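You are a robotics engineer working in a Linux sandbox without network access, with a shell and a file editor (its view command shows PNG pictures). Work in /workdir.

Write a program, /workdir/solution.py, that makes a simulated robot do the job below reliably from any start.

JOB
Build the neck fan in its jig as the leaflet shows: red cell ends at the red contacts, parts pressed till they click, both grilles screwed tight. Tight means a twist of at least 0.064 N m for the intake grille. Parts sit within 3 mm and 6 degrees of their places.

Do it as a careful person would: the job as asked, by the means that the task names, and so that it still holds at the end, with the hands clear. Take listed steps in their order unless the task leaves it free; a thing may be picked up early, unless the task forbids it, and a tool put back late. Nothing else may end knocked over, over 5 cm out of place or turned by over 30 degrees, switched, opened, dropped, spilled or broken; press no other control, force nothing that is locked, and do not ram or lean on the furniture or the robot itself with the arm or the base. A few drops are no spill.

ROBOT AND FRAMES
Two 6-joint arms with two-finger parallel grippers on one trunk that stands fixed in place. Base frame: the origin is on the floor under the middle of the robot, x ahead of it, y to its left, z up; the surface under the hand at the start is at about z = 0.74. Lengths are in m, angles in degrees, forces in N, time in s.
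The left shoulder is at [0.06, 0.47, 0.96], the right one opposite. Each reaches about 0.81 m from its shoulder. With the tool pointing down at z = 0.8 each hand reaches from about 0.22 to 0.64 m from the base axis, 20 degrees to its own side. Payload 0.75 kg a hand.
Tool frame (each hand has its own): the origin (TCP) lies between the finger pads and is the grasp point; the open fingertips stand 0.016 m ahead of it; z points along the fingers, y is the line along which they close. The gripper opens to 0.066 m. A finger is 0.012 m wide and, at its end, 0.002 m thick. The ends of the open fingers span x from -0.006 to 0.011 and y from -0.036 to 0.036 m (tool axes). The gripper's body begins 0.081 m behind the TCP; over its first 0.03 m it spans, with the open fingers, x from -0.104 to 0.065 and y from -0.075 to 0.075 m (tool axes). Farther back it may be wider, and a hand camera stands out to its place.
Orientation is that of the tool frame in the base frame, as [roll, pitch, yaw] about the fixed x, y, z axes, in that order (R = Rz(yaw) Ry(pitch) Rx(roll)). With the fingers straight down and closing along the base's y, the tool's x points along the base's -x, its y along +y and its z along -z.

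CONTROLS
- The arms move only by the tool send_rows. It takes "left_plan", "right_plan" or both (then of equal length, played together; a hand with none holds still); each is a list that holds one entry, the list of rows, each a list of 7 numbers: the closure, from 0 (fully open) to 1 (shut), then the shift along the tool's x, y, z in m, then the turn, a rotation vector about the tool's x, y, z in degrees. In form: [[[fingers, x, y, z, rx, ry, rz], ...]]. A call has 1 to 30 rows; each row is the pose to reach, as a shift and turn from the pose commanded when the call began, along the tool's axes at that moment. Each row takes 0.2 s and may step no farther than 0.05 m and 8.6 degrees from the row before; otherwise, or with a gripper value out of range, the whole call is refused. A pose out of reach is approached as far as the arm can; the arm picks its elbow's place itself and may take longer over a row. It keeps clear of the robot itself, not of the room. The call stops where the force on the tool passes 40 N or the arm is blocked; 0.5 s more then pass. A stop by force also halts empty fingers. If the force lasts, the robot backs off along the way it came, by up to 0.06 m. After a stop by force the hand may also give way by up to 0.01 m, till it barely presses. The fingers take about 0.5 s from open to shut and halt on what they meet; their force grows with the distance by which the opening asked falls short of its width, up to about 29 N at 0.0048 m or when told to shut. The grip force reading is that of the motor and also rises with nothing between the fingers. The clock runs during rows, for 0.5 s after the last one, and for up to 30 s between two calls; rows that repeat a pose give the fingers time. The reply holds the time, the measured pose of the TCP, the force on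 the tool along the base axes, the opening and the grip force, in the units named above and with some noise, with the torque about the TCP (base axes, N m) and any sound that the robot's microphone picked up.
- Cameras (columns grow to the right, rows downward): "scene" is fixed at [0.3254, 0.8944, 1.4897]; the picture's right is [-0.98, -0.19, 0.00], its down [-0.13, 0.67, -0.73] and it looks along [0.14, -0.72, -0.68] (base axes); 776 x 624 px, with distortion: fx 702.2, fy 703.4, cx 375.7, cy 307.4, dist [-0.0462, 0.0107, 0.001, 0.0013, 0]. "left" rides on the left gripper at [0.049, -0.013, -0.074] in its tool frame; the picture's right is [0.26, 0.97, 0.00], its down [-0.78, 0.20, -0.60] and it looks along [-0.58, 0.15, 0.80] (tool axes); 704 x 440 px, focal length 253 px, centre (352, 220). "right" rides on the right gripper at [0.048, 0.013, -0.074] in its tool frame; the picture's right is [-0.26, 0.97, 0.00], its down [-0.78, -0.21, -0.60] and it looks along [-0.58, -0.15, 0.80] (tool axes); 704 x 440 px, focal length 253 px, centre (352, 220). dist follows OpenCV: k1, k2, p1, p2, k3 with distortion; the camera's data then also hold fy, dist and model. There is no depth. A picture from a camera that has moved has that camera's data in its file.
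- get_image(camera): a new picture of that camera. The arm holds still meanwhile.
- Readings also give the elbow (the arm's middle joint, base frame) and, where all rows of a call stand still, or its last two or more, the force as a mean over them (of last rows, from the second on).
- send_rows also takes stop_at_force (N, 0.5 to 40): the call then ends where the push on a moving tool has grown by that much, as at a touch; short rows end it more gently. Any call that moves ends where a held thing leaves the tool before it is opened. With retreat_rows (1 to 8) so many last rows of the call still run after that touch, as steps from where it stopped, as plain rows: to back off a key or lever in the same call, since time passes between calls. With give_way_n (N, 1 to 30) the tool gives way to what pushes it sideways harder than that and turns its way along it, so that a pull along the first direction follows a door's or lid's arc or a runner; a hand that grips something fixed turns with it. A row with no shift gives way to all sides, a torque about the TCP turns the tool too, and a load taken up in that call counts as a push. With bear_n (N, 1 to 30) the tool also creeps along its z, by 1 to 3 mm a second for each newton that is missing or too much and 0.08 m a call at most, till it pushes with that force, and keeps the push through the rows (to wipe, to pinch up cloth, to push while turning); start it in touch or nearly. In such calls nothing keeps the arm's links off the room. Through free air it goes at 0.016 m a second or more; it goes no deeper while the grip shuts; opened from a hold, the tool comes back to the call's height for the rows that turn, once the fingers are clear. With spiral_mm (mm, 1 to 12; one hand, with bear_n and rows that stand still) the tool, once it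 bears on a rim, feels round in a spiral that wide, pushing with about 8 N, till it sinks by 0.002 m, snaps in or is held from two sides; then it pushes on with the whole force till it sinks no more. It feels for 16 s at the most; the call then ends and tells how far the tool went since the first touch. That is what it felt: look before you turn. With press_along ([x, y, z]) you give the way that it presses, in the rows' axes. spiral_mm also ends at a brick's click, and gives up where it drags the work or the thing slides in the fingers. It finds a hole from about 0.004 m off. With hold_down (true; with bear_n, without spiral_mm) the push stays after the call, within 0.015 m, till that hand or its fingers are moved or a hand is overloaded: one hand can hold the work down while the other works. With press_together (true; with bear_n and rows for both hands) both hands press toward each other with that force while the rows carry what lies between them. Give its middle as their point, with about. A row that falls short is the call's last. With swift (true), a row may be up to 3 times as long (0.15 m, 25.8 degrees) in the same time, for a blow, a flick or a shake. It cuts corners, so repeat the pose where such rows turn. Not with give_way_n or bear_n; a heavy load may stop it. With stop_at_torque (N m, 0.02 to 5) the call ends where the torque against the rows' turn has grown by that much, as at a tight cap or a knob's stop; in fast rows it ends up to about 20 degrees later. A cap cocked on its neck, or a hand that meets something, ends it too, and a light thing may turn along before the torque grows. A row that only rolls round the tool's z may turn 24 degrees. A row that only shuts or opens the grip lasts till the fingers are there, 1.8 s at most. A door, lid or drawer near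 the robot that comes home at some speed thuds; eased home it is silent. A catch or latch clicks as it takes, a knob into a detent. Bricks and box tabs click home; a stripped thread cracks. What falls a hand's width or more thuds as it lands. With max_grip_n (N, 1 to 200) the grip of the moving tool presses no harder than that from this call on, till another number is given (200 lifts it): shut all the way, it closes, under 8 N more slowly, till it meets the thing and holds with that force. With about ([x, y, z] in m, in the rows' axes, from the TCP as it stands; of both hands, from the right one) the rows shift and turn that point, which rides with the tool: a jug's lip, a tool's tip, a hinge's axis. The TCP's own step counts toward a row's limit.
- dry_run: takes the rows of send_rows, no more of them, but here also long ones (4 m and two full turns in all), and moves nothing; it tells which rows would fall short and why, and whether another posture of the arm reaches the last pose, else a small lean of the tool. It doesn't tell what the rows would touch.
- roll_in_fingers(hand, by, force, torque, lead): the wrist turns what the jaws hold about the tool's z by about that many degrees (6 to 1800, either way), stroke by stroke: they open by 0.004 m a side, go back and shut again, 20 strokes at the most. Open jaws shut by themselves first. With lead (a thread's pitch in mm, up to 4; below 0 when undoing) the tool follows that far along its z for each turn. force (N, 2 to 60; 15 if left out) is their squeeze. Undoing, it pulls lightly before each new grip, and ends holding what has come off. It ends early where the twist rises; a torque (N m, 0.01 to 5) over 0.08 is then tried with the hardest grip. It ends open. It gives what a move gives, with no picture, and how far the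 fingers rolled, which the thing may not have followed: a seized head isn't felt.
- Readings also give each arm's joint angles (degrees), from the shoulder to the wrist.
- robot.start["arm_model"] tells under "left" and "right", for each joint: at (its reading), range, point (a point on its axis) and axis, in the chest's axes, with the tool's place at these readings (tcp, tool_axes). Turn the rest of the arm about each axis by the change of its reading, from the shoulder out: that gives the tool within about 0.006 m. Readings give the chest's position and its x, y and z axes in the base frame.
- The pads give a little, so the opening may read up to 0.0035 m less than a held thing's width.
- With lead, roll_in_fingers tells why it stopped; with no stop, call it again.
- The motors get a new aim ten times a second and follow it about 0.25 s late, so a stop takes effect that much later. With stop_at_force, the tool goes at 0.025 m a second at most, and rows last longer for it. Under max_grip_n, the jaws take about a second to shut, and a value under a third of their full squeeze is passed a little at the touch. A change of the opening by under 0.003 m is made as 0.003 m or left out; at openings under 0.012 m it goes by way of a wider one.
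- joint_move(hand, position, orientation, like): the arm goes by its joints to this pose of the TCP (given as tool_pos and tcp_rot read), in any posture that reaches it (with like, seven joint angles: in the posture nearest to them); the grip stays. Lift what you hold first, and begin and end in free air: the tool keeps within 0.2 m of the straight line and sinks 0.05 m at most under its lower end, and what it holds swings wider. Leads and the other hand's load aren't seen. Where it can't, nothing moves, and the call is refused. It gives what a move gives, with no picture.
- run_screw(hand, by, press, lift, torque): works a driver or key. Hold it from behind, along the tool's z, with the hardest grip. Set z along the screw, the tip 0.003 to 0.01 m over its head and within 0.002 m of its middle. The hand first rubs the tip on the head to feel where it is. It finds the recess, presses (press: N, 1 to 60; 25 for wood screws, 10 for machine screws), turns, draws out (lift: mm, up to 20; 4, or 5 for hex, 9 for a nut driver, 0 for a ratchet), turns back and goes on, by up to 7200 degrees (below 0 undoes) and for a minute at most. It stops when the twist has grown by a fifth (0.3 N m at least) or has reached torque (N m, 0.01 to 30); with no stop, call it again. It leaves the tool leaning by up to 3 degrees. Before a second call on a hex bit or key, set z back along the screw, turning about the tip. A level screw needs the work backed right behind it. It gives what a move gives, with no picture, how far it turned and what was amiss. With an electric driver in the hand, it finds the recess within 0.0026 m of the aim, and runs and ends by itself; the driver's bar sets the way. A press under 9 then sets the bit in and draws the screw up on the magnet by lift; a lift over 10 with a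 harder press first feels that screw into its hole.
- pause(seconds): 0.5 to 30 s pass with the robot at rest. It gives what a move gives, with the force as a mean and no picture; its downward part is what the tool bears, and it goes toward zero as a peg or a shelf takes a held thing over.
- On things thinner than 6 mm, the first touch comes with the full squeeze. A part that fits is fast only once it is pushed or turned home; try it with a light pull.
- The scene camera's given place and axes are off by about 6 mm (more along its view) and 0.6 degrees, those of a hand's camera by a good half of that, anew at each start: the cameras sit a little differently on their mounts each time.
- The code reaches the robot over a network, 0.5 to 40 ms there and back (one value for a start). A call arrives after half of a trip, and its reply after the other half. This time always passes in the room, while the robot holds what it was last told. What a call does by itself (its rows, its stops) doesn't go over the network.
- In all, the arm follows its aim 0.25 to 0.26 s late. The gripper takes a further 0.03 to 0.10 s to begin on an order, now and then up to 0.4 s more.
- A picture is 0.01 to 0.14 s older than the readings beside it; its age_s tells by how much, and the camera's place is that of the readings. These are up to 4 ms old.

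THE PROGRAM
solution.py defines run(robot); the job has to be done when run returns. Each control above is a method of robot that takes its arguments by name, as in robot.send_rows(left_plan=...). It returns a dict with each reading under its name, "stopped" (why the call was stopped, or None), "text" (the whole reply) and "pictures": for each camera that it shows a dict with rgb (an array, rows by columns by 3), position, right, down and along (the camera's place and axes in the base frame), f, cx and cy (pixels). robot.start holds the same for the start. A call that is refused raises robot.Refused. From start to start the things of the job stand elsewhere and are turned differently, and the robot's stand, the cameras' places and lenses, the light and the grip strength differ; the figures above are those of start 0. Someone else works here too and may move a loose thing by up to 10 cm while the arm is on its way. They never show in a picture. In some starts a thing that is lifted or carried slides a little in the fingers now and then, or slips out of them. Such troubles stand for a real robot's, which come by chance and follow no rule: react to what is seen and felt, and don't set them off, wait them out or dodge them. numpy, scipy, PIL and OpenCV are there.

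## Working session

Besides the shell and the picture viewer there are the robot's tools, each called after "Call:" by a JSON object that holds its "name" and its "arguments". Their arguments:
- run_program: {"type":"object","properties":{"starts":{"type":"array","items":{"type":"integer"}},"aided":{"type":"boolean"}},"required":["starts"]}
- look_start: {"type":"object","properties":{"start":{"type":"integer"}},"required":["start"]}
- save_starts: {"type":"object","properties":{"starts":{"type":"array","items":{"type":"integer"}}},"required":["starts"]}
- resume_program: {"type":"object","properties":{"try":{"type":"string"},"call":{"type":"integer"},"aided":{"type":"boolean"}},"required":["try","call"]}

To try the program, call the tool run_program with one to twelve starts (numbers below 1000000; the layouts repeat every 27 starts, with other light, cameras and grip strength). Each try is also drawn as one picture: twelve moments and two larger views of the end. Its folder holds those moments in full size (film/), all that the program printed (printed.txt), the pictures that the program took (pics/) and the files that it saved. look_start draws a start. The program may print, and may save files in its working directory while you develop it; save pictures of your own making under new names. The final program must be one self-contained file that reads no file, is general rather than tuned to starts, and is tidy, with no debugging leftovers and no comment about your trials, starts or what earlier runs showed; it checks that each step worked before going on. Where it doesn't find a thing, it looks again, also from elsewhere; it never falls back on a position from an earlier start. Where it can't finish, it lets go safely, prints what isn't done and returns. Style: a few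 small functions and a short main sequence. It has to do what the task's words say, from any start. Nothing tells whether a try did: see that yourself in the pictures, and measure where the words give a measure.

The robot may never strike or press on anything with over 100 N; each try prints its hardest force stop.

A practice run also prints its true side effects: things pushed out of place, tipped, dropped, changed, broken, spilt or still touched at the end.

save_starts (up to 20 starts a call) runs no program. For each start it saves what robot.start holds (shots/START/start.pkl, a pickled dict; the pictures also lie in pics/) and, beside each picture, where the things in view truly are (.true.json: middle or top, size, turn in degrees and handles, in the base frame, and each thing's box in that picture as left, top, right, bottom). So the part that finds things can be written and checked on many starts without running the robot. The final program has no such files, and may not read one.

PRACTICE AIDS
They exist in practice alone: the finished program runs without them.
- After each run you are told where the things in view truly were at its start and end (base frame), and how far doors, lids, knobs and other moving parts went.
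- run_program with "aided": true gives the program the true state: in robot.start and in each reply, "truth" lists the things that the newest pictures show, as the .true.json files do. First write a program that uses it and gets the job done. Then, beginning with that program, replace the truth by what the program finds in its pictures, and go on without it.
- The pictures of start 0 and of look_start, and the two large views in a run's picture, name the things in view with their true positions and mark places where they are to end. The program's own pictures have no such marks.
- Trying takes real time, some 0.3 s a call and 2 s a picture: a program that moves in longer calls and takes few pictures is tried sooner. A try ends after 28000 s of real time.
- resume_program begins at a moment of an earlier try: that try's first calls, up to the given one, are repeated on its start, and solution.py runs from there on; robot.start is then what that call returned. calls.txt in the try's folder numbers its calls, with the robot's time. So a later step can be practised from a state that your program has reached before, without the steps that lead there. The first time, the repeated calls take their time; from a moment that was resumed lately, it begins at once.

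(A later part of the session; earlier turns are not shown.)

```bash
cd /workdir; ls; ls src dev; wc -l src/*.py; cat src/a_geo.py src/b_models.py
```

```text
dev
pics
runs
shots
solution.py
src
start0
tab.py
v
dev:
base.py
build.py
cams.pkl
crop.py
exp_servo.py
exp_survey.py
f1.py
f2.py
f3.py
f4.py
f5.py
finger1.pkl
finger2.pkl
geo.py
harness.py
kin.py
l1.py
l2.py
lib.py
m1.py
m2.py
m3.py
m4.py
m5.py
m6.py
m7.py
mont.py
p1.py
parts1.py
plot.py
q1.py
q2.py
s1.py
shell1.pkl
shell2.pkl
shell3.pkl
shell4.pkl
snaps.py
t1.py
t2.py
t3.py
t4.py
t5.py
t6.py
tools.py
v1.py
x1.py
x2.py
x3.py

src:
a_geo.py
b_models.py
c_vision.py
d_arm.py
e_bench.py
f_survey.py
g_work.py
  140 src/a_geo.py
  135 src/b_models.py
  200 src/c_vision.py
  122 src/d_arm.py
  138 src/e_bench.py
  111 src/f_survey.py
  117 src/g_work.py
  963 total
"""Builds the neck fan in its jig. Lengths are in mm and angles in degrees; z = 0 is the table top.

Parts are found by fitting small 3D models to the edges in the hand cameras' pictures. The jig
serves as the calibration target for both arms, and the fingertips for the cameras' mounts.
"""
import collections
import itertools

import cv2
import numpy as np
from numpy.linalg import inv, norm
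from scipy.optimize import least_squares
from scipy.spatial.transform import Rotation


# ---------------------------------------------------------------- poses

def shift(x=0, y=0, z=0):
    T = np.eye(4)
    T[:3, 3] = x, y, z
    return T


def turn(axis, angle):
    """The turn about axis 0, 1 or 2; for an array of angles, an array of poses."""
    angle, i, j = np.radians(angle), (axis + 1) % 3, (axis + 2) % 3
    T = np.tile(np.eye(4), np.shape(angle) + (1, 1))
    T[..., i, i] = T[..., j, j] = np.cos(angle)
    T[..., j, i], T[..., i, j] = np.sin(angle), -np.sin(angle)
    return T


def to_twist(T):
    return np.concatenate([T[..., :3, 3], Rotation.from_matrix(T[..., :3, :3]).as_rotvec(degrees=True)], -1)


def from_twist(v):
    T = shift(*v[:3])
    T[:3, :3] = Rotation.from_rotvec(v[3:], degrees=True).as_matrix()
    return T


def apply(T, points):
    return np.asarray(points) @ np.swapaxes(T[..., :3, :3], -1, -2) + (T[:3, 3] if T.ndim == 2 else T[..., None, :3, 3])


def unit(v):
    return v / (norm(v, axis=-1, keepdims=True) + 1e-12)


def level(T):
    """The pose on the table below T, with T's heading."""
    return shift(*T[:2, 3]) @ turn(2, np.degrees(np.arctan2(T[1, 0], T[0, 0])))


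def lean(T):
    """The angle between a pose's z axis and the vertical."""
    return np.degrees(np.arccos(np.minimum(np.abs(T[..., 2, 2]), 1)))


def apart(A, B):
    return norm(A[:2, 3] - B[:2, 3])


# ---------------------------------------------------------------- shapes

class Shape:
    """Coloured triangles and their edges, each edge with the normals on its two sides."""

    def __init__(self, faces, colours, edges, sides, sharp):
        self.faces, self.colours, self.edges, self.sides, self.sharp = faces, colours, edges, sides, sharp

    def __add__(self, other):
        return Shape(*(np.concatenate(pair) for pair in zip(vars(self).values(), vars(other).values())))

    def __radd__(self, zero):
        return self

    def at(self, T):
        return Shape(apply(T, self.faces), self.colours, apply(T, self.edges), self.sides @ T[:3, :3].T, self.sharp)

    def only_edges(self, keep):
        return Shape(self.faces, self.colours, self.edges[keep], self.sides[keep], self.sharp[keep])


def loft(rings, colour):
    """The skin over a row of closed rings, with one colour in all or one for each band."""
    A = np.asarray(rings, float)
    B, (m, n) = np.roll(A, -1, 1), A.shape[:2]
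    colour = np.broadcast_to(np.reshape(colour, (-1, 1, 3)).astype(float), (m - 1, n, 3))
    normal = unit(np.cross(B[1:] - A[:-1], A[1:] - B[:-1]))
    padded = np.concatenate([-normal[:1], normal, -normal[-1:]])
    faces = np.concatenate([np.stack([A[:-1], B[:-1], B[1:]], 2), np.stack([A[:-1], B[1:], A[1:]], 2)]).reshape(-1, 3, 3)
    edges = np.concatenate([np.stack([A, B], 2), np.stack([A[:-1], A[1:]], 2)]).reshape(-1, 2, 3)
    sides = np.concatenate([np.stack([padded[:-1], padded[1:]], 2),
                            np.stack([np.roll(normal, 1, 1), normal], 2)]).reshape(-1, 2, 3)
    sharp = (sides[:, 0] * sides[:, 1]).sum(1) < 0.75
    sharp[n:(m - 1) * n] |= (colour[1:] != colour[:-1]).any(2).ravel()
    solid = norm(np.cross(faces[:, 1] - faces[:, 0], faces[:, 2] - faces[:, 0]), axis=1) > 1e-6
    shape = Shape(faces[solid], np.concatenate([colour, colour]).reshape(-1, 3)[solid], edges, sides, sharp)
    return shape.only_edges(norm(edges[:, 1] - edges[:, 0], axis=1) > 1e-6)


def stack(levels, colour):
    """The skin over a row of (outline, height)."""
    return loft([np.c_[outline, np.full(len(outline), z)] for outline, z in levels], colour)


def arc(r, start=0, end=345, n=24, x=0, y=0):
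    a = np.radians(np.linspace(start, end, n))
    return np.c_[x + r * np.cos(a), y + r * np.sin(a)]


def oblong(dx, dy, x=0, y=0):
    return np.array([[1, -1], [1, 1], [-1, 1], [-1, -1]]) * [dx / 2, dy / 2] + [x, y]


def lathe(profile, colour, x=0, y=0, n=24):
    return stack([(arc(r, 0, 360 - 360 / n, n, x, y), z) for r, z in profile], colour)


def prism(outline, low, high, colour):
    middle = 0 * outline + outline.mean(0)
    return stack([(middle, low), (outline, low), (outline, high), (middle, high)], colour)


def patch(outline, z, colour):
    """A flat mark that faces up."""
    return stack([(outline, z + 0.05), (0 * outline + outline.mean(0), z + 0.05)], colour)


def from_above(shape, low, high, cell):
    """Heights and colours of a shape seen from above, between two corners; rows run along y."""
    image = np.zeros((*np.ceil((high - low) / cell).astype(int)[::-1], 4), np.float32) + np.float32([0, *TABLE])
    A, B, C = shape.faces.transpose(1, 0, 2)
    tops, upward = shape.faces[:, :, 2].max(1), unit(np.cross(B - A, C - A))[:, 2]
    corners = np.int32(((shape.faces[:, :, :2] - low) / cell - 0.5) * 16)
    for k in sorted(np.flatnonzero(upward > 0.05), key=tops.__getitem__):
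        cv2.fillConvexPoly(image, corners[k], (tops[k], *shape.colours[k] * (0.55 + 0.45 * upward[k])), shift=4)
    return image[..., 0], image[..., 1:]


# ---------------------------------------------------------------- the things, each in its own frame

TABLE, FOAM, PLATE, DARK = (45, 100, 82), (75, 70, 66), (205, 190, 180), (30, 32, 32)
BLUE, RED, BRASS, STEEL = (175, 200, 225), (220, 50, 45), (170, 140, 40), (150, 165, 180)
SHINE, WHITE, COPPER, GREY = (215, 210, 205), (240, 235, 228), (170, 70, 25), (150, 148, 150)
ORANGE, PURPLE, NAVY, GREEN = (250, 160, 60), (150, 90, 200), (45, 80, 165), (15, 80, 25)


def pod(inset):
    return np.r_[arc(31 - inset, 85.2, 274.8, 19), arc(21 - inset, -85.2, 85.2, 13, x=120)]


def curved_bar(ends, low, high, colour, x):
    """A bar round the point x; ends are the angles at which its inner, middle and outer lines end."""
    lines = np.stack([arc(r, -end, end, 21, x) for r, end in zip((54.1, 66, 78.3), ends)], 1)
    lines = np.r_[lines[:1, [1, 1, 1]], lines, lines[-1:, [1, 1, 1]]]
    return loft([np.r_[np.c_[line, [high] * 3], np.c_[line, [low] * 3][::-1]] for line in lines], colour)


def shell_shape():
    """The shell as it lies in the jig. Its frame, on the table midway between the shafts, is the world's."""
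    one = stack([(pod(0), 15.6), (pod(0), 16.9), (pod(2.4), 16.9), (pod(1.2), 19.9), (pod(4.2), 19.9),
                 (pod(4.2), 11.3), (0 * pod(0) + [50, 0], 11.3)], BLUE)
    one += prism(oblong(2.2, 12, 102), 11.3, 24, RED) + prism(oblong(2.2, 12, 33.75), 11.3, 24, STEEL)
    one += lathe([(3.45, 11.3), (3.45, 21), (1.9, 21), (1.9, 36), (1.25, 41.4), (0, 41.4)],
                 [BRASS, BRASS, STEEL, SHINE, SHINE], n=12)
    for side in (1, -1):
        one += sum(prism(oblong(4, 2.6, x, side * 10.9), 11.3, 20.3, BLUE) for x in (43.9, 91.9))
        one += lathe([(3, 11.3), (3, 16.1), (1.3, 16.1), (1.3, 20.5), (0, 20.5)], BLUE, 118.8, side * 8.8, 12)
    band = curved_bar((65.3, 65, 68.6), 15.6, 22.5, BLUE, 119.6)
    band += sum(lathe([(3, 22.5), (3, 28), (0, 28)], BLUE, 170.2, y, 12) for y in (42.5, -42.5))
    return one.at(shift(y=66)) + one.at(shift(y=-66)) + band


def jig_shape():
    plate, foam = oblong(263.8, 249.1, 83), oblong(245.8, 211.4, 83)
    return stack([(plate, 0), (plate, 8), (foam, 8), (foam, 16), (oblong(223, 189, 83), 11), (oblong(0, 0, 83), 11)],
                 [PLATE, PLATE, FOAM, FOAM, FOAM])


def leaflet_shape():
    """A sheet that leans back from the middle of its foot."""
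    rings = [[(z / 2, 210, z), (z / 2 + 1, 210, z), (z / 2 + 1, -210, z), (z / 2, -210, z)][::-1] for z in range(0, 266, 24)]
    return loft(rings, WHITE)


def board_shape(colour):
    holes = sum(patch(arc(1.8, 0, 330, 12, y=y), 0, DARK) for y in (8.85, -8.85))
    return prism(oblong(19.1, 23), 0, 1.5, colour) + holes.at(shift(z=1.5)) + holes.at(turn(1, 180))


def cover_shape(opening):
    middle = 0 * pod(0) + [50, 0]
    body = stack([(middle, 0), (pod(0), 0), (pod(0), 15.5), (pod(0.65), 18.3), (middle, 18.3)], BLUE)
    return body + patch(arc(18.4, 0, 348.75, 32), 18.3, (50, 75, 75)) + patch(opening, 18.3, DARK)


def finger_shape(opening):
    """Both fingers in the tool's frame; only the edges near their tips are exact."""
    tip = [(8.45, 0, 16.4), (8.45, 0.6, 16.4), (-2, 0.6, 16.4), (-2, 0, 16.4)]
    rings = np.array([[(36, 7, -62), (38, 42, -62), (-15, 42, -62), (-29, 7, -62)],
                      [(23, 4.9, -36), (18.5, 24.7, -36), (-12, 24.7, -36), (-20.2, 4.9, -36)],
                      tip, [np.mean(tip, 0)] * 4]) + [0, opening / 2 + 0.15, 0]
    pair = loft(rings, DARK) + loft(rings[:, ::-1] * [1, -1, 1], DARK)
    return pair.only_edges(pair.edges[:, :, 2].max(1) > 0)


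def hand_points(opening):
    """Points in the tool's frame: close together on the fingertips, farther apart on the rest of the hand."""
    tips = [(x, side * (opening / 2 + y), 16.4 - back) for side in (1, -1) for back in range(0, 41, 4)
            for x in np.linspace(-2 - 0.35 * back, 8.5 + 0.28 * back, 3 + back // 8) for y in (0.1 * back, 0.6 + 0.47 * back)]
    blocks = [((-20, 23), (-25 - opening / 2, 25 + opening / 2), -36), ((-29, 38), (-42 - opening / 2, 42 + opening / 2), -62),
              ((-25, 25), (-78, 78), -81), ((40, 68), (-27, 27), -66), ((-106, 72), (-27, 27), -88), ((-60, 60), (-50, 50), -170)]
    body = [(x, y, z) for xs, ys, z in blocks for x in np.linspace(*xs, 4) for y in np.linspace(*ys, 5)]
    return np.array(tips), np.array(body)


def hold(x, y, z, yaw, tilt):
    """The tool's pose in a part's frame, with the middle of the fingertips at x, y, z."""
    return shift(x, y, z) @ turn(2, yaw) @ turn(1, -tilt) @ DOWN @ inv(TIP)


class Kind:
    """A sort of part: its shape, the angle after which it is alike again (0 if round) and where it can be pinched.

    Each pinch is (x, y, z, yaw, width). Rests are its poses on the table, spins the turns that make no difference.
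    """

    def __init__(self, shape, period, pinches, rests=(np.eye(4),), spins=None, tilts=range(-40, 41, 8)):
        self.shape, self.period, self.rests = shape, period, rests
        self.spins = turn(2, np.arange(0, 360, period or 15)) if spins is None else spins
        self.holds = [(hold(x, y, z + 3 * abs(np.sin(np.radians(tilt))), yaw, tilt), width)
                      for x, y, z, yaw, width in pinches for tilt in tilts]
        self.radius = norm(shape.faces[..., :2], axis=-1).max()


DOWN, TIP = turn(1, 180), shift(3.2, 0, 16.4)
SHELL, JIG, LEAFLET = shell_shape(), jig_shape(), leaflet_shape()
MOTOR = lathe([(0, 0), (11.15, 0), (11.15, 9.5), (9.7, 9.5), (9.7, 9), (5.5, 9), (5.5, 9.5), (4, 9.5), (4, 0.1), (0, 0.1)],
              [DARK, (60, 70, 65), SHINE, COPPER, COPPER, COPPER, SHINE, DARK, DARK])
IMPELLER = lathe([(0, 0), (22, 0), (22.1, 18.6), (19.6, 18.6), (19.6, 13), (2, 13), (0, 13)], [WHITE] * 5 + [DARK], n=32)
CELL = lathe([(0, -32.3), (9.1, -32.3), (9.1, 21.5), (9.1, 32.3), (4, 32.3), (0, 32.3)], [STEEL, PURPLE, RED, RED, STEEL])
SWITCH = board_shape(GREEN) + prism(oblong(12, 12), 1.5, 11.5, (45, 42, 42)) + lathe([(2.05, 11.5), (2.05, 25.6), (0, 25.6)], WHITE, n=12)
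SOCKET = board_shape(NAVY) + prism(oblong(9.2, 11.3), 1.5, 15.9, [SHINE, (60, 80, 115), SHINE]) + patch(oblong(2.6, 8), 15.9, (80, 80, 80))
GRILLE = lathe([(0, 0), (23.6, 0), (23.6, 9.6), (19.1, 9.6), (5.5, 9.6), (0, 9.6)], [GREY] * 3 + [(70, 75, 75), GREY], n=32)
COVER_PINCHES = [(x, 0, 6, yaw, 62.2 - x / 6) for x in (35, 55, 80) for yaw in (0, 180)]
TOPPLED = shift(z=6) @ turn(1, -108) @ shift(z=-13)
KINDS = {
    'motor': Kind(MOTOR, 0, [(0, 0, 3, 0, 22.3)]),
    'impeller': Kind(IMPELLER, 0, [(0, 0, 11, 0, 44.2)]),
    'cell': Kind(CELL.at(turn(1, 90)), 360, [(0, 0, -4, yaw, 18.2) for yaw in (0, 180)], [shift(z=14.5), shift(z=9.1)], turn(0, np.arange(-24, 25, 12))),
    'switch board': Kind(SWITCH, 180, [(0, 0, 4.5, 0, 12), (0, 0, 4.5, 90, 12)], [TOPPLED, np.eye(4)]),
    'charge board': Kind(SOCKET, 180, [(0, 0, 7, 0, 11.3), (0, 0, 7, 90, 9.2)]),
    'socket cover': Kind(cover_shape(oblong(5, 10.6, 119.4)), 360, COVER_PINCHES),
    'button cover': Kind(cover_shape(arc(3.9, x=119.4)), 360, COVER_PINCHES),
    'grille': Kind(GRILLE, 0, [(0, 0, 3, 0, 47.2)]),
    'pad': Kind(curved_bar((69.3, 69, 72.5), 0, 13.5, GREY, -66), 360,
                [(*arc(66, a, a, 1, -66)[0], 4, a + yaw, 24.2) for a in range(-48, 49, 16) for yaw in (90, -90)]),
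    'button': Kind(lathe([(0, 0), (7.1, 0), (7.1, 8.8), (6.3, 9.6), (0, 9.6)], ORANGE), 0, [(0, 0, 3, 0, 14.2)]),
}

# A toppled switch board can be carried as it lies, or pinched aslant and let go leaning, so that it settles upright.
LYING = Kind(SWITCH, 360, [(0, 0, 7, 0, 12)], [TOPPLED], tilts=range(-128, -69, 10))
RIGHTING = Kind(SWITCH, 360, [(0, 0, 7, 0, 12)], [shift(z=5.5) @ turn(1, -30)], tilts=(-62, -70))
for toppled in (LYING, RIGHTING):
    toppled.holds += [(grip @ TIP @ turn(2, 180) @ inv(TIP), width) for grip, width in toppled.holds]

# The leaflet's steps: each part with its place in the shell.
STEPS = [('motor', 0, 66, 11.3), ('motor', 0, -66, 11.3), ('impeller', 0, 66, 12.5), ('impeller', 0, -66, 12.5),
         ('cell', 67.9, 66, 20.7), ('cell', 67.9, -66, 20.7),
         ('switch board', 118.8, -66, 16.1), ('charge board', 118.8, 66, 16.1),
         ('socket cover', 0, 66, 16.9), ('button cover', 0, -66, 16.9), ('grille', 0, 66, 35.2), ('grille', 0, -66, 35.2),
         ('pad', 185.6, 0, 22.5), ('button', 118.8, -66, 35.5)]
```

```bash
cd /workdir; cat src/c_vision.py src/d_arm.py
```

```text
# ---------------------------------------------------------------- fitting shapes to pictures

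class View:
    """A picture, evened out in brightness, with the camera's pose as the arm's model gives it."""

    def __init__(self, picture, pose, hand):
        rgb = picture['rgb'].astype(np.float32)
        green = rgb[..., 1][rgb[..., 1] > 1.25 * rgb[..., 0] + 5]
        self.rgb = rgb * (np.clip(TABLE[1] / np.median(green), 0.7, 1.5) if green.size > 5000 else 1)
        self.f, self.centre = picture['f'], np.array([picture['cx'], picture['cy']]) - 0.5
        self.size, self.pose, self.hand = np.array(rgb.shape[1::-1]), pose, hand

    def project(self, points):
        return points[..., :2] / points[..., 2:] * self.f + self.centre

    def rays(self, uv):
        return np.concatenate([(uv - self.centre) / self.f, np.ones_like(uv[..., :1])], -1)

    def colours(self, uv):
        return cv2.remap(self.rgb, uv.astype(np.float32), None, cv2.INTER_LINEAR, borderMode=cv2.BORDER_REPLICATE)


def cast(view, scene, uv):
    """Depth and shaded colour that the scene (in the camera's frame) gives at these pixels."""
    A, B, C = scene.faces.transpose(1, 0, 2)
    volume, corners = (A * np.cross(B, C)).sum(1), view.project(scene.faces)
    aside = (corners.max(1) < uv.min(0)).any(1) | (corners.min(1) > uv.max(0)).any(1)
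    ahead = scene.faces[:, :, 2] > 0
    front = np.flatnonzero((volume < 0) & ahead.any(1) & ~(aside & ahead.all(1)))
    A, B, C, volume = A[front], B[front], C[front], volume[front]
    walls = [np.cross(P, Q).T.astype(np.float32) for P, Q in ((A, B), (B, C), (C, A))]
    shade = 0.55 + 0.45 * np.clip(unit(np.cross(B - A, C - A)) @ view.pose[2, :3], -0.3, 1)
    paint = np.r_[scene.colours[front] * shade[:, None], [TABLE]]
    rays, depth, face = view.rays(uv).astype(np.float32), np.full(len(uv), 2000.), np.full(len(uv), -1)
    for k in range(0, len(uv), 512):
        a, b, c = (rays[k:k + 512] @ wall for wall in walls)
        i, j = np.nonzero(np.maximum(np.maximum(a, b), c) <= 0)
        t = volume[j] / (a[i, j] + b[i, j] + c[i, j] - 1e-12)
        order = np.argsort(-t)
        depth[k + i[order]], face[k + i[order]] = t[order], j[order]
    return depth, paint[face]


def visible_edges(view, shape, T, others, count):
    """Points on the edges that the shape shows at T: own coordinates, pixels, normals, contrasts."""
    seen = shape.at(T)
    facing = (seen.sides * seen.edges[:, :1]).sum(2) < 0
    live = np.flatnonzero(np.where(seen.sharp, facing.any(1), facing[:, 0] != facing[:, 1]))
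    a, b = shape.edges[live, 0], shape.edges[live, 1]
    length = norm(b - a, axis=1) * view.f / np.maximum(norm(seen.edges[live].mean(1), axis=1), 30)
    total = np.cumsum(length)
    marks = np.arange(0, total[-1], max(1.0, total[-1] / count))
    k = np.searchsorted(total, marks)
    own = a[k] + (b - a)[k] * ((total[k] - marks) / length[k])[:, None]
    points = apply(T, own)
    uv = view.project(points)
    normal = unit((view.project(apply(T, own + 0.01 * unit(b - a)[k])) - uv)[:, ::-1] * [1, -1])
    ok = (points[:, 2] > 15) & (uv > 3).all(1) & (uv < view.size - 4).all(1)
    own, z, uv, normal = own[ok], points[ok, 2], uv[ok], normal[ok]
    if not ok.any():
        return own, uv, normal, own
    depth, paint = cast(view, seen + others if others else seen, np.r_[uv, uv + normal, uv - normal])
    depth, (_, outer, inner) = depth.reshape(3, -1), paint.reshape(3, -1, 3)
    ok = (depth[0] > z - 0.4) & (depth[1:].min(0) > z - 6) & (norm(outer - inner, axis=1) > 25)
    return own[ok], uv[ok], normal[ok], (outer - inner)[ok]


def colour_steps(view, uv, normal, contrast, reach):
    """Places and strengths of the steps along the normals whose colours change the expected way."""
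    s = np.arange(-reach - 1, reach + 1.1, 0.5)
    grid, side = uv[:, None] + s[:, None] * normal[:, None], normal[:, None, ::-1] * [1, -1]
    line = sum(view.colours(grid + k * side) for k in (-1, 0, 1)) / 3
    slope = line[:, 3:] - line[:, :-3]
    along = (slope * unit(contrast)[:, None]).sum(2)
    power = along - 0.5 * np.sqrt(np.maximum((slope ** 2).sum(2) - along ** 2, 0))
    a, b, c = power[:, :-2], power[:, 1:-1], power[:, 2:]
    peak = (b >= a) & (b > c) & (b > 5)
    strength = np.where(peak, b, 0)
    where = s[2:-3] + 0.25 + np.where(peak, 0.25 * (c - a) / (2 * b - a - c + 1e-6), 0)
    return where, strength / (strength.max(1, keepdims=True) + 20)


def nearest_step(where, strength, at, sigma):
    weight = strength ** 2 * np.exp(-0.5 * ((where - at[:, None]) / sigma) ** 2)
    total = weight.sum(1) + 1e-9
    return (weight * where).sum(1) / total - at, total / (total + 0.06)


def fit(view, shape, frame, spread, others=None, reaches=(8, 3), count=400, start=np.eye(4)):
    """Moves the shape from the given frame (world) until its edges meet those of the picture.

    spread holds the doubt in each of the frame's six freedoms; a seventh unknown is how far bright
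    areas bleed into dark ones. Returns the new frame, the share of edges met and the covariance.
    """
    origin, move, bleed = inv(view.pose) @ frame, start, 0
    others = sum(S for S in (view.hand, others and others.at(inv(view.pose))) if S)
    info = prior = np.diag(1 / np.square([*spread, 0.3]))
    for reach in reaches:
        own, uv, normal, contrast = visible_edges(view, shape, origin @ move, others, count)
        if len(own) < 12:
            return frame @ move, 0, inv(prior)[:6, :6]
        where, strength = colour_steps(view, uv, normal, contrast, reach)
        trust, darkward = np.minimum(norm(contrast, axis=1) / 120, 1), np.clip(contrast.sum(1) / -250, -1, 1)
        for sigma in np.geomspace(reach / 2, max(reach / 8, 0.6), 8):
            T = origin @ move
            points = apply(T, own)
            at = ((view.project(points) - uv) * normal).sum(1) + bleed * darkward
            miss, met = nearest_step(where, strength, at, sigma)
            pull = np.c_[normal, -(normal * points[:, :2]).sum(1) / points[:, 2]] * view.f / points[:, 2:] @ T[:3, :3]
            J = np.c_[pull, np.radians(np.cross(own, pull)), darkward]
            W = J.T * met * trust / sigma ** 2 * min(0.5, 100 / len(own))
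            info = W @ J + prior
            step = np.linalg.solve(info, W @ miss - prior @ [*to_twist(move), bleed])
            move, bleed = move @ from_twist(step[:6]), bleed + step[6]
    return frame @ move, (met * trust).sum() / trust.sum(), inv(info)[:6, :6]


def covered(view, shape):
    """The pixels that the fingers and the given shape (world) cover, with a margin."""
    u, v = np.meshgrid(*(np.arange(1.5, n, 4) for n in view.size))
    scene = view.hand + shape.at(inv(view.pose)) if shape else view.hand
    mask = cast(view, scene, np.c_[u.ravel(), v.ravel()])[0].reshape(u.shape) < 2000
    return cv2.resize(cv2.dilate(np.uint8(mask), np.ones((3, 3))), view.size, interpolation=cv2.INTER_NEAREST) > 0


def search(view, shape, span, hidden, centre, radius):
    """(score, pose) wherever the flattened picture is like the shape from above, turned within the span of angles."""
    points = shape.faces.reshape(-1, 3)
    low, high, height = points.min(0)[:2] - 5, points.max(0)[:2] + 5, min(0.8 * points[:, 2].max(), 16)
    cell = np.clip(max(high - low) / 60, 1.25, 4)
    count = np.ceil((high - low) / cell).astype(int)
    template = cv2.resize(from_above(shape, low, low + count * cell, cell / 3)[1].copy(), count, interpolation=cv2.INTER_AREA)
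    image = np.where(hidden[..., None], np.float32(TABLE), view.rgb)
    half = int((radius + max(high - low) / 2) / cell)
    grain = np.float32(np.indices((2 * half, 2 * half, 3)).sum(0) % 2 * 16 - 8)
    K = np.array([[view.f, 0, view.centre[0]], [0, view.f, view.centre[1]], [0, 0, 1]])
    found = []
    for yaw in np.arange(0, max(span, 1), np.clip(1100 / max(high - low), 6, 20)):
        plane = shift(*centre) @ turn(2, yaw - span / 2) @ shift(-half * cell, -half * cell)
        H = K @ (inv(view.pose) @ plane @ shift(z=height))[:3, [0, 1, 3]] * [cell, cell, 1]
        flat = cv2.warpPerspective(image, H, (2 * half, 2 * half), flags=cv2.INTER_LINEAR | cv2.WARP_INVERSE_MAP, borderValue=TABLE)
        score = cv2.matchTemplate(flat + grain, template, cv2.TM_CCOEFF_NORMED)
        for j, i in np.argwhere((score > 0.4) & (score >= cv2.dilate(score, np.ones((15, 15))))):
            found.append((score[j, i], plane @ shift(*((np.array([i, j]) - 0.5) * cell - low))))
    best = []
    for score, pose in sorted(found, key=lambda item: -item[0]):
        if len(best) < 4 and all(apart(pose, other) > 20 for _, other in best):
            best.append((score, pose))
    return best


def likeness(view, shape, others=None):
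    """How well the picture's colours agree with a shape (world): 1 if alike, 0 if it shows only the ground."""
    seen = shape.at(inv(view.pose))
    corners = view.project(seen.faces.reshape(-1, 3))
    low, high = np.clip(corners.min(0) - 4, 0, view.size - 1), np.clip(corners.max(0) + 4, 0, view.size - 1)
    uv = np.dstack(np.meshgrid(*np.linspace(low, high, 40).T)).reshape(-1, 2)
    (depth, paint), colours = cast(view, seen, uv), view.colours(uv[None])[0]
    behind, ground = cast(view, view.hand + others.at(inv(view.pose)) if others else view.hand, uv)
    on, off = depth < behind, (depth >= 2000) & (behind >= 2000)
    bias = np.median(colours[off], 0) - TABLE if off.sum() > 50 else 0
    found, wanted = (colours - ground - bias * (behind >= 2000)[:, None])[on], (paint - ground)[on]
    return 2 * (found * wanted).sum() / ((found ** 2).sum() + (wanted ** 2).sum() + 1)


def slot_share(view, pose):
    """About 0.85 if the opening at a cover's narrow end is a slot across it, about 0.5 if it is round."""
    grid = np.dstack(np.meshgrid(*[np.arange(-9, 9.1, 0.5)] * 2, [18.3])).reshape(37, 37, 3)
    light = view.colours(view.project(apply(inv(view.pose) @ pose @ shift(119.4), grid))).sum(2)
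    moments = cv2.moments(np.maximum(light.min() + 0.55 * (np.median(light) - light.min()) - light, 0))
    return moments['mu02'] / (moments['mu02'] + moments['mu20'] + 1e-9)


def detect(view, name, hidden, centre, radius):
    """(score, name, pose) for whatever looks like such a part on the table."""
    kind, found = KINDS[name], []
    for rest in kind.rests:
        shape = kind.shape.at(rest)
        for score, place in search(view, shape, 360 if lean(rest) > 45 else kind.period, hidden, centre, radius):
            place, quality, _ = fit(view, shape, place, [5, 5, 1, 0.5, 0.5, 8 if kind.period else 0.1], JIG, (5, 3), 150)
            if 'cover' in name and (slot_share(view, place) > 0.66) != (name == 'socket cover'):
                quality /= 2
            found.append((score * quality * likeness(view, shape.at(place), JIG), name, place @ rest))
    return found


def mosaic(views):
    """The table as one picture from far above, put together from the views; black where none shows it."""
    top = View({'rgb': np.zeros((350, 275, 3)), 'f': 2500, 'cx': 125, 'cy': 175}, shift(z=1e4) @ turn(0, 180), None)
    ground, layers = apply(top.pose, 1e4 * top.rays(np.dstack(np.meshgrid(*map(np.arange, top.size))))), []
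    for view in views:
        points = apply(inv(view.pose), ground)
        uv = view.project(points).astype(np.float32)
        hidden = cv2.remap(np.uint8(covered(view, None)), uv, None, cv2.INTER_NEAREST, borderValue=1)
        hidden |= (points[..., 2] < 50) | (norm(points, axis=2) > 700)
        layers.append(np.ma.masked_array(view.colours(uv), np.dstack([hidden] * 3)))
    top.rgb = np.ma.median(np.ma.stack(layers), 0).filled(0).astype(np.float32)
    return top


# ---------------------------------------------------------------- the arms

SIGN = {'left': -1, 'right': 1}
MOUNT = {'left': shift(48.5, -13, -74) @ turn(2, 75.17) @ turn(0, -36.63),
         'right': shift(48.5, 13, -74) @ turn(2, 104.83) @ turn(0, -36.63)}
TABLE_Z = 740
PARKED = np.array([15, -10, 115, 0, 75, 15])
LOWEST, HIGHEST = np.array([-170, -100, 20, -170, 12, -168]), np.array([170, 66, 170, 170, 122, 168])


def forward(side, q):
    """The tool's pose for six joint angles."""
    s = SIGN[side]
    arm = shift(60, -470 * s, 220) @ turn(2, s * q[0]) @ turn(1, q[1]) @ shift(60, 0, 300) @ turn(1, q[2] - 90)
    return arm @ shift(300) @ turn(0, s * q[3]) @ turn(1, q[4]) @ turn(0, s * q[5]) @ shift(199.7) @ turn(1, 90)


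def inverse(side, T):
    """The joint angles for a pose or an array of poses; beyond its reach the elbow's angle is 11."""
    s, upper = SIGN[side], np.hypot(60, 300)
    x, y, z = np.moveaxis(T[..., :3, 3] - 199.7 * T[..., :3, 2] - [60, -470 * s, 220], -1, 0)
    bend = np.arccos(np.clip((x * x + y * y + z * z - upper ** 2 - 300 ** 2) / (600 * upper), -1, 1))
    swing, crank = np.degrees(np.arctan2(y, x)), np.degrees(np.arctan(0.2))
    lift = np.degrees(np.arctan2(np.hypot(x, y), z) - np.arctan2(300 * np.sin(bend), upper + 300 * np.cos(bend))) - crank
    elbow = np.degrees(bend) + crank
    W = turn(1, 90 - lift - elbow) @ turn(2, -swing) @ T @ turn(1, -90)
    wrist = np.degrees([s * np.arctan2(W[..., 1, 0], -W[..., 2, 0]), np.arccos(np.clip(W[..., 0, 0], -1, 1)),
                        s * np.arctan2(W[..., 0, 1], W[..., 0, 2])])
    return np.stack([s * swing, lift, elbow, *wrist], -1)


class Arm:
    """One arm. Its poses are true ones in the world: the readings, corrected by what its camera saw."""

    DOUBT = np.array([1, 1.5, 1.5, 2.5, 2.5, 2.5, 30, 30, 2, 0.2, 0.2, 5, 0.5, 0.5, 0.5, 0.2, 0.2, 0.2])

    def __init__(self, robot, side):
        self.robot, self.side, self.closure, self.load, self.grip, self.aimed = robot, side, 0.0, None, None, PARKED
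        self.mount, self.stand, self.errors, self.sightings = MOUNT[side], shift(-420, -60), np.zeros(18), []
        self.read(robot.start)

    def read(self, reply):
        T = shift(*np.multiply(reply[self.side + '_tool_pos'], 1000) - [0, 0, TABLE_Z])
        T[:3, :3] = Rotation.from_euler('xyz', reply[self.side + '_tcp_rot'], degrees=True).as_matrix()
        self.q, self.opening = inverse(self.side, T), 1000 * reply[self.side + '_gripper_width']
        self.force, self.reply = np.array(reply[self.side + '_force']), reply

    def model(self, q, errors):
        """The errors are six joint offsets, a twist of the arm's stand and a twist of its hand."""
        return from_twist(errors[6:12]) @ self.stand @ forward(self.side, (q + errors[:6]).T) @ from_twist(errors[12:])

    @property
    def tool(self):
        return self.model(self.q, self.errors)

    def joints(self, T):
        before, after = from_twist(self.errors[6:12]) @ self.stand, from_twist(self.errors[12:])
        return inverse(self.side, inv(before) @ T @ inv(after)) - self.errors[:6]

    def reaches(self, T):
        q = self.joints(T)
        return ((q > LOWEST) & (q < HIGHEST)).all(-1)

    def learn(self, q, camera, covariance):
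        """Adds a measured camera pose and fits the arm's errors to all of them."""
        floor = np.diag(np.square([0.5, 0.5, 0.5, 0.15, 0.15, 0.15]))
        self.sightings.append((q, camera, np.linalg.cholesky(inv(4 * covariance + floor)).T))
        qs, cameras, weights = map(np.array, zip(*self.sightings))

        def misses(errors):
            miss = to_twist(cameras @ inv(self.model(qs, errors) @ self.mount))
            return np.r_[(weights @ miss[..., None]).ravel(), errors / self.DOUBT]
        self.errors = least_squares(misses, self.errors, loss='soft_l1', f_scale=2, xtol=1e-4, ftol=1e-4).x

    def view(self, picture, q, opening):
        return View(picture, self.model(q, self.errors) @ self.mount, finger_shape(opening).at(inv(self.mount)))

    def photograph(self):
        reply = self.robot.get_image(camera=self.side)
        return reply['pictures'][self.side], self.q, self.opening

    def find_mount(self):
        """Measures where the camera sits from where it sees the fingertips."""
        upright = turn(0, 180)
        view = View(self.photograph()[0], upright @ MOUNT[self.side], None)
        tool, quality, _ = fit(view, finger_shape(self.opening), upright, [3, 3, 3, 0.2, 0.2, 0.2], reaches=(30, 10, 4, 3))
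        self.mount = inv(tool) @ view.pose
        return quality > 0.75

    def aim(self, target, distance, yaw, tilt):
        """The tool pose from which the target shows in the clear upper part of the picture."""
        T = turn(2, yaw) @ turn(1, -tilt) @ DOWN
        return shift(*(target - apply(T @ self.mount, distance * unit(np.array([0, -0.4, 1]))))) @ T

    def rows(self, moves, **options):
        plan = [[self.closure, *(np.divide(move, [1000, 1000, 1000, 1, 1, 1])).tolist()] for move in moves]
        self.read(self.robot.send_rows(**{self.side + '_plan': [plan]}, **options))

    def open_to(self, opening, **options):
        self.closure = float(np.clip(1 - opening / 66, 0, 1))
        self.rows(np.zeros((3, 6)), **options)

    def swing(self, q):
        """Goes to these joint angles, through free air."""
        goal, self.aimed = forward(self.side, q), q
        self.read(self.robot.joint_move(hand=self.side, position=((goal[:3, 3] + [0, 0, TABLE_Z]) / 1000).tolist(),
                                        orientation=Rotation.from_matrix(goal[:3, :3]).as_euler('xyz', degrees=True).tolist(),
                                        like=np.insert(q, 2, 0).tolist()))

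    def step(self, T, pace=1.5, **options):
        """Adds the way from where the tool is to T to the commanded pose; the joints stick and slip, so a small miss only in part."""
        miss, self.aimed = self.aimed - self.q, self.joints(T)
        move = to_twist(inv(forward(self.side, self.q)) @ forward(self.side, self.aimed - np.clip(0.4 * miss, -0.12, 0.12)))
        count = min(int(max(norm(move[:3]), 2 * norm(move[3:])) / pace) + 1, 30)
        self.rows(np.linspace(0, move, count + 1)[1:], **options)

    def bear(self, force, rows=8, **options):
        """Presses straight down."""
        self.rows(np.zeros((rows, 6)), bear_n=force, press_along=(-self.tool[2, :3]).tolist(), **options)
        self.aimed = self.q
```

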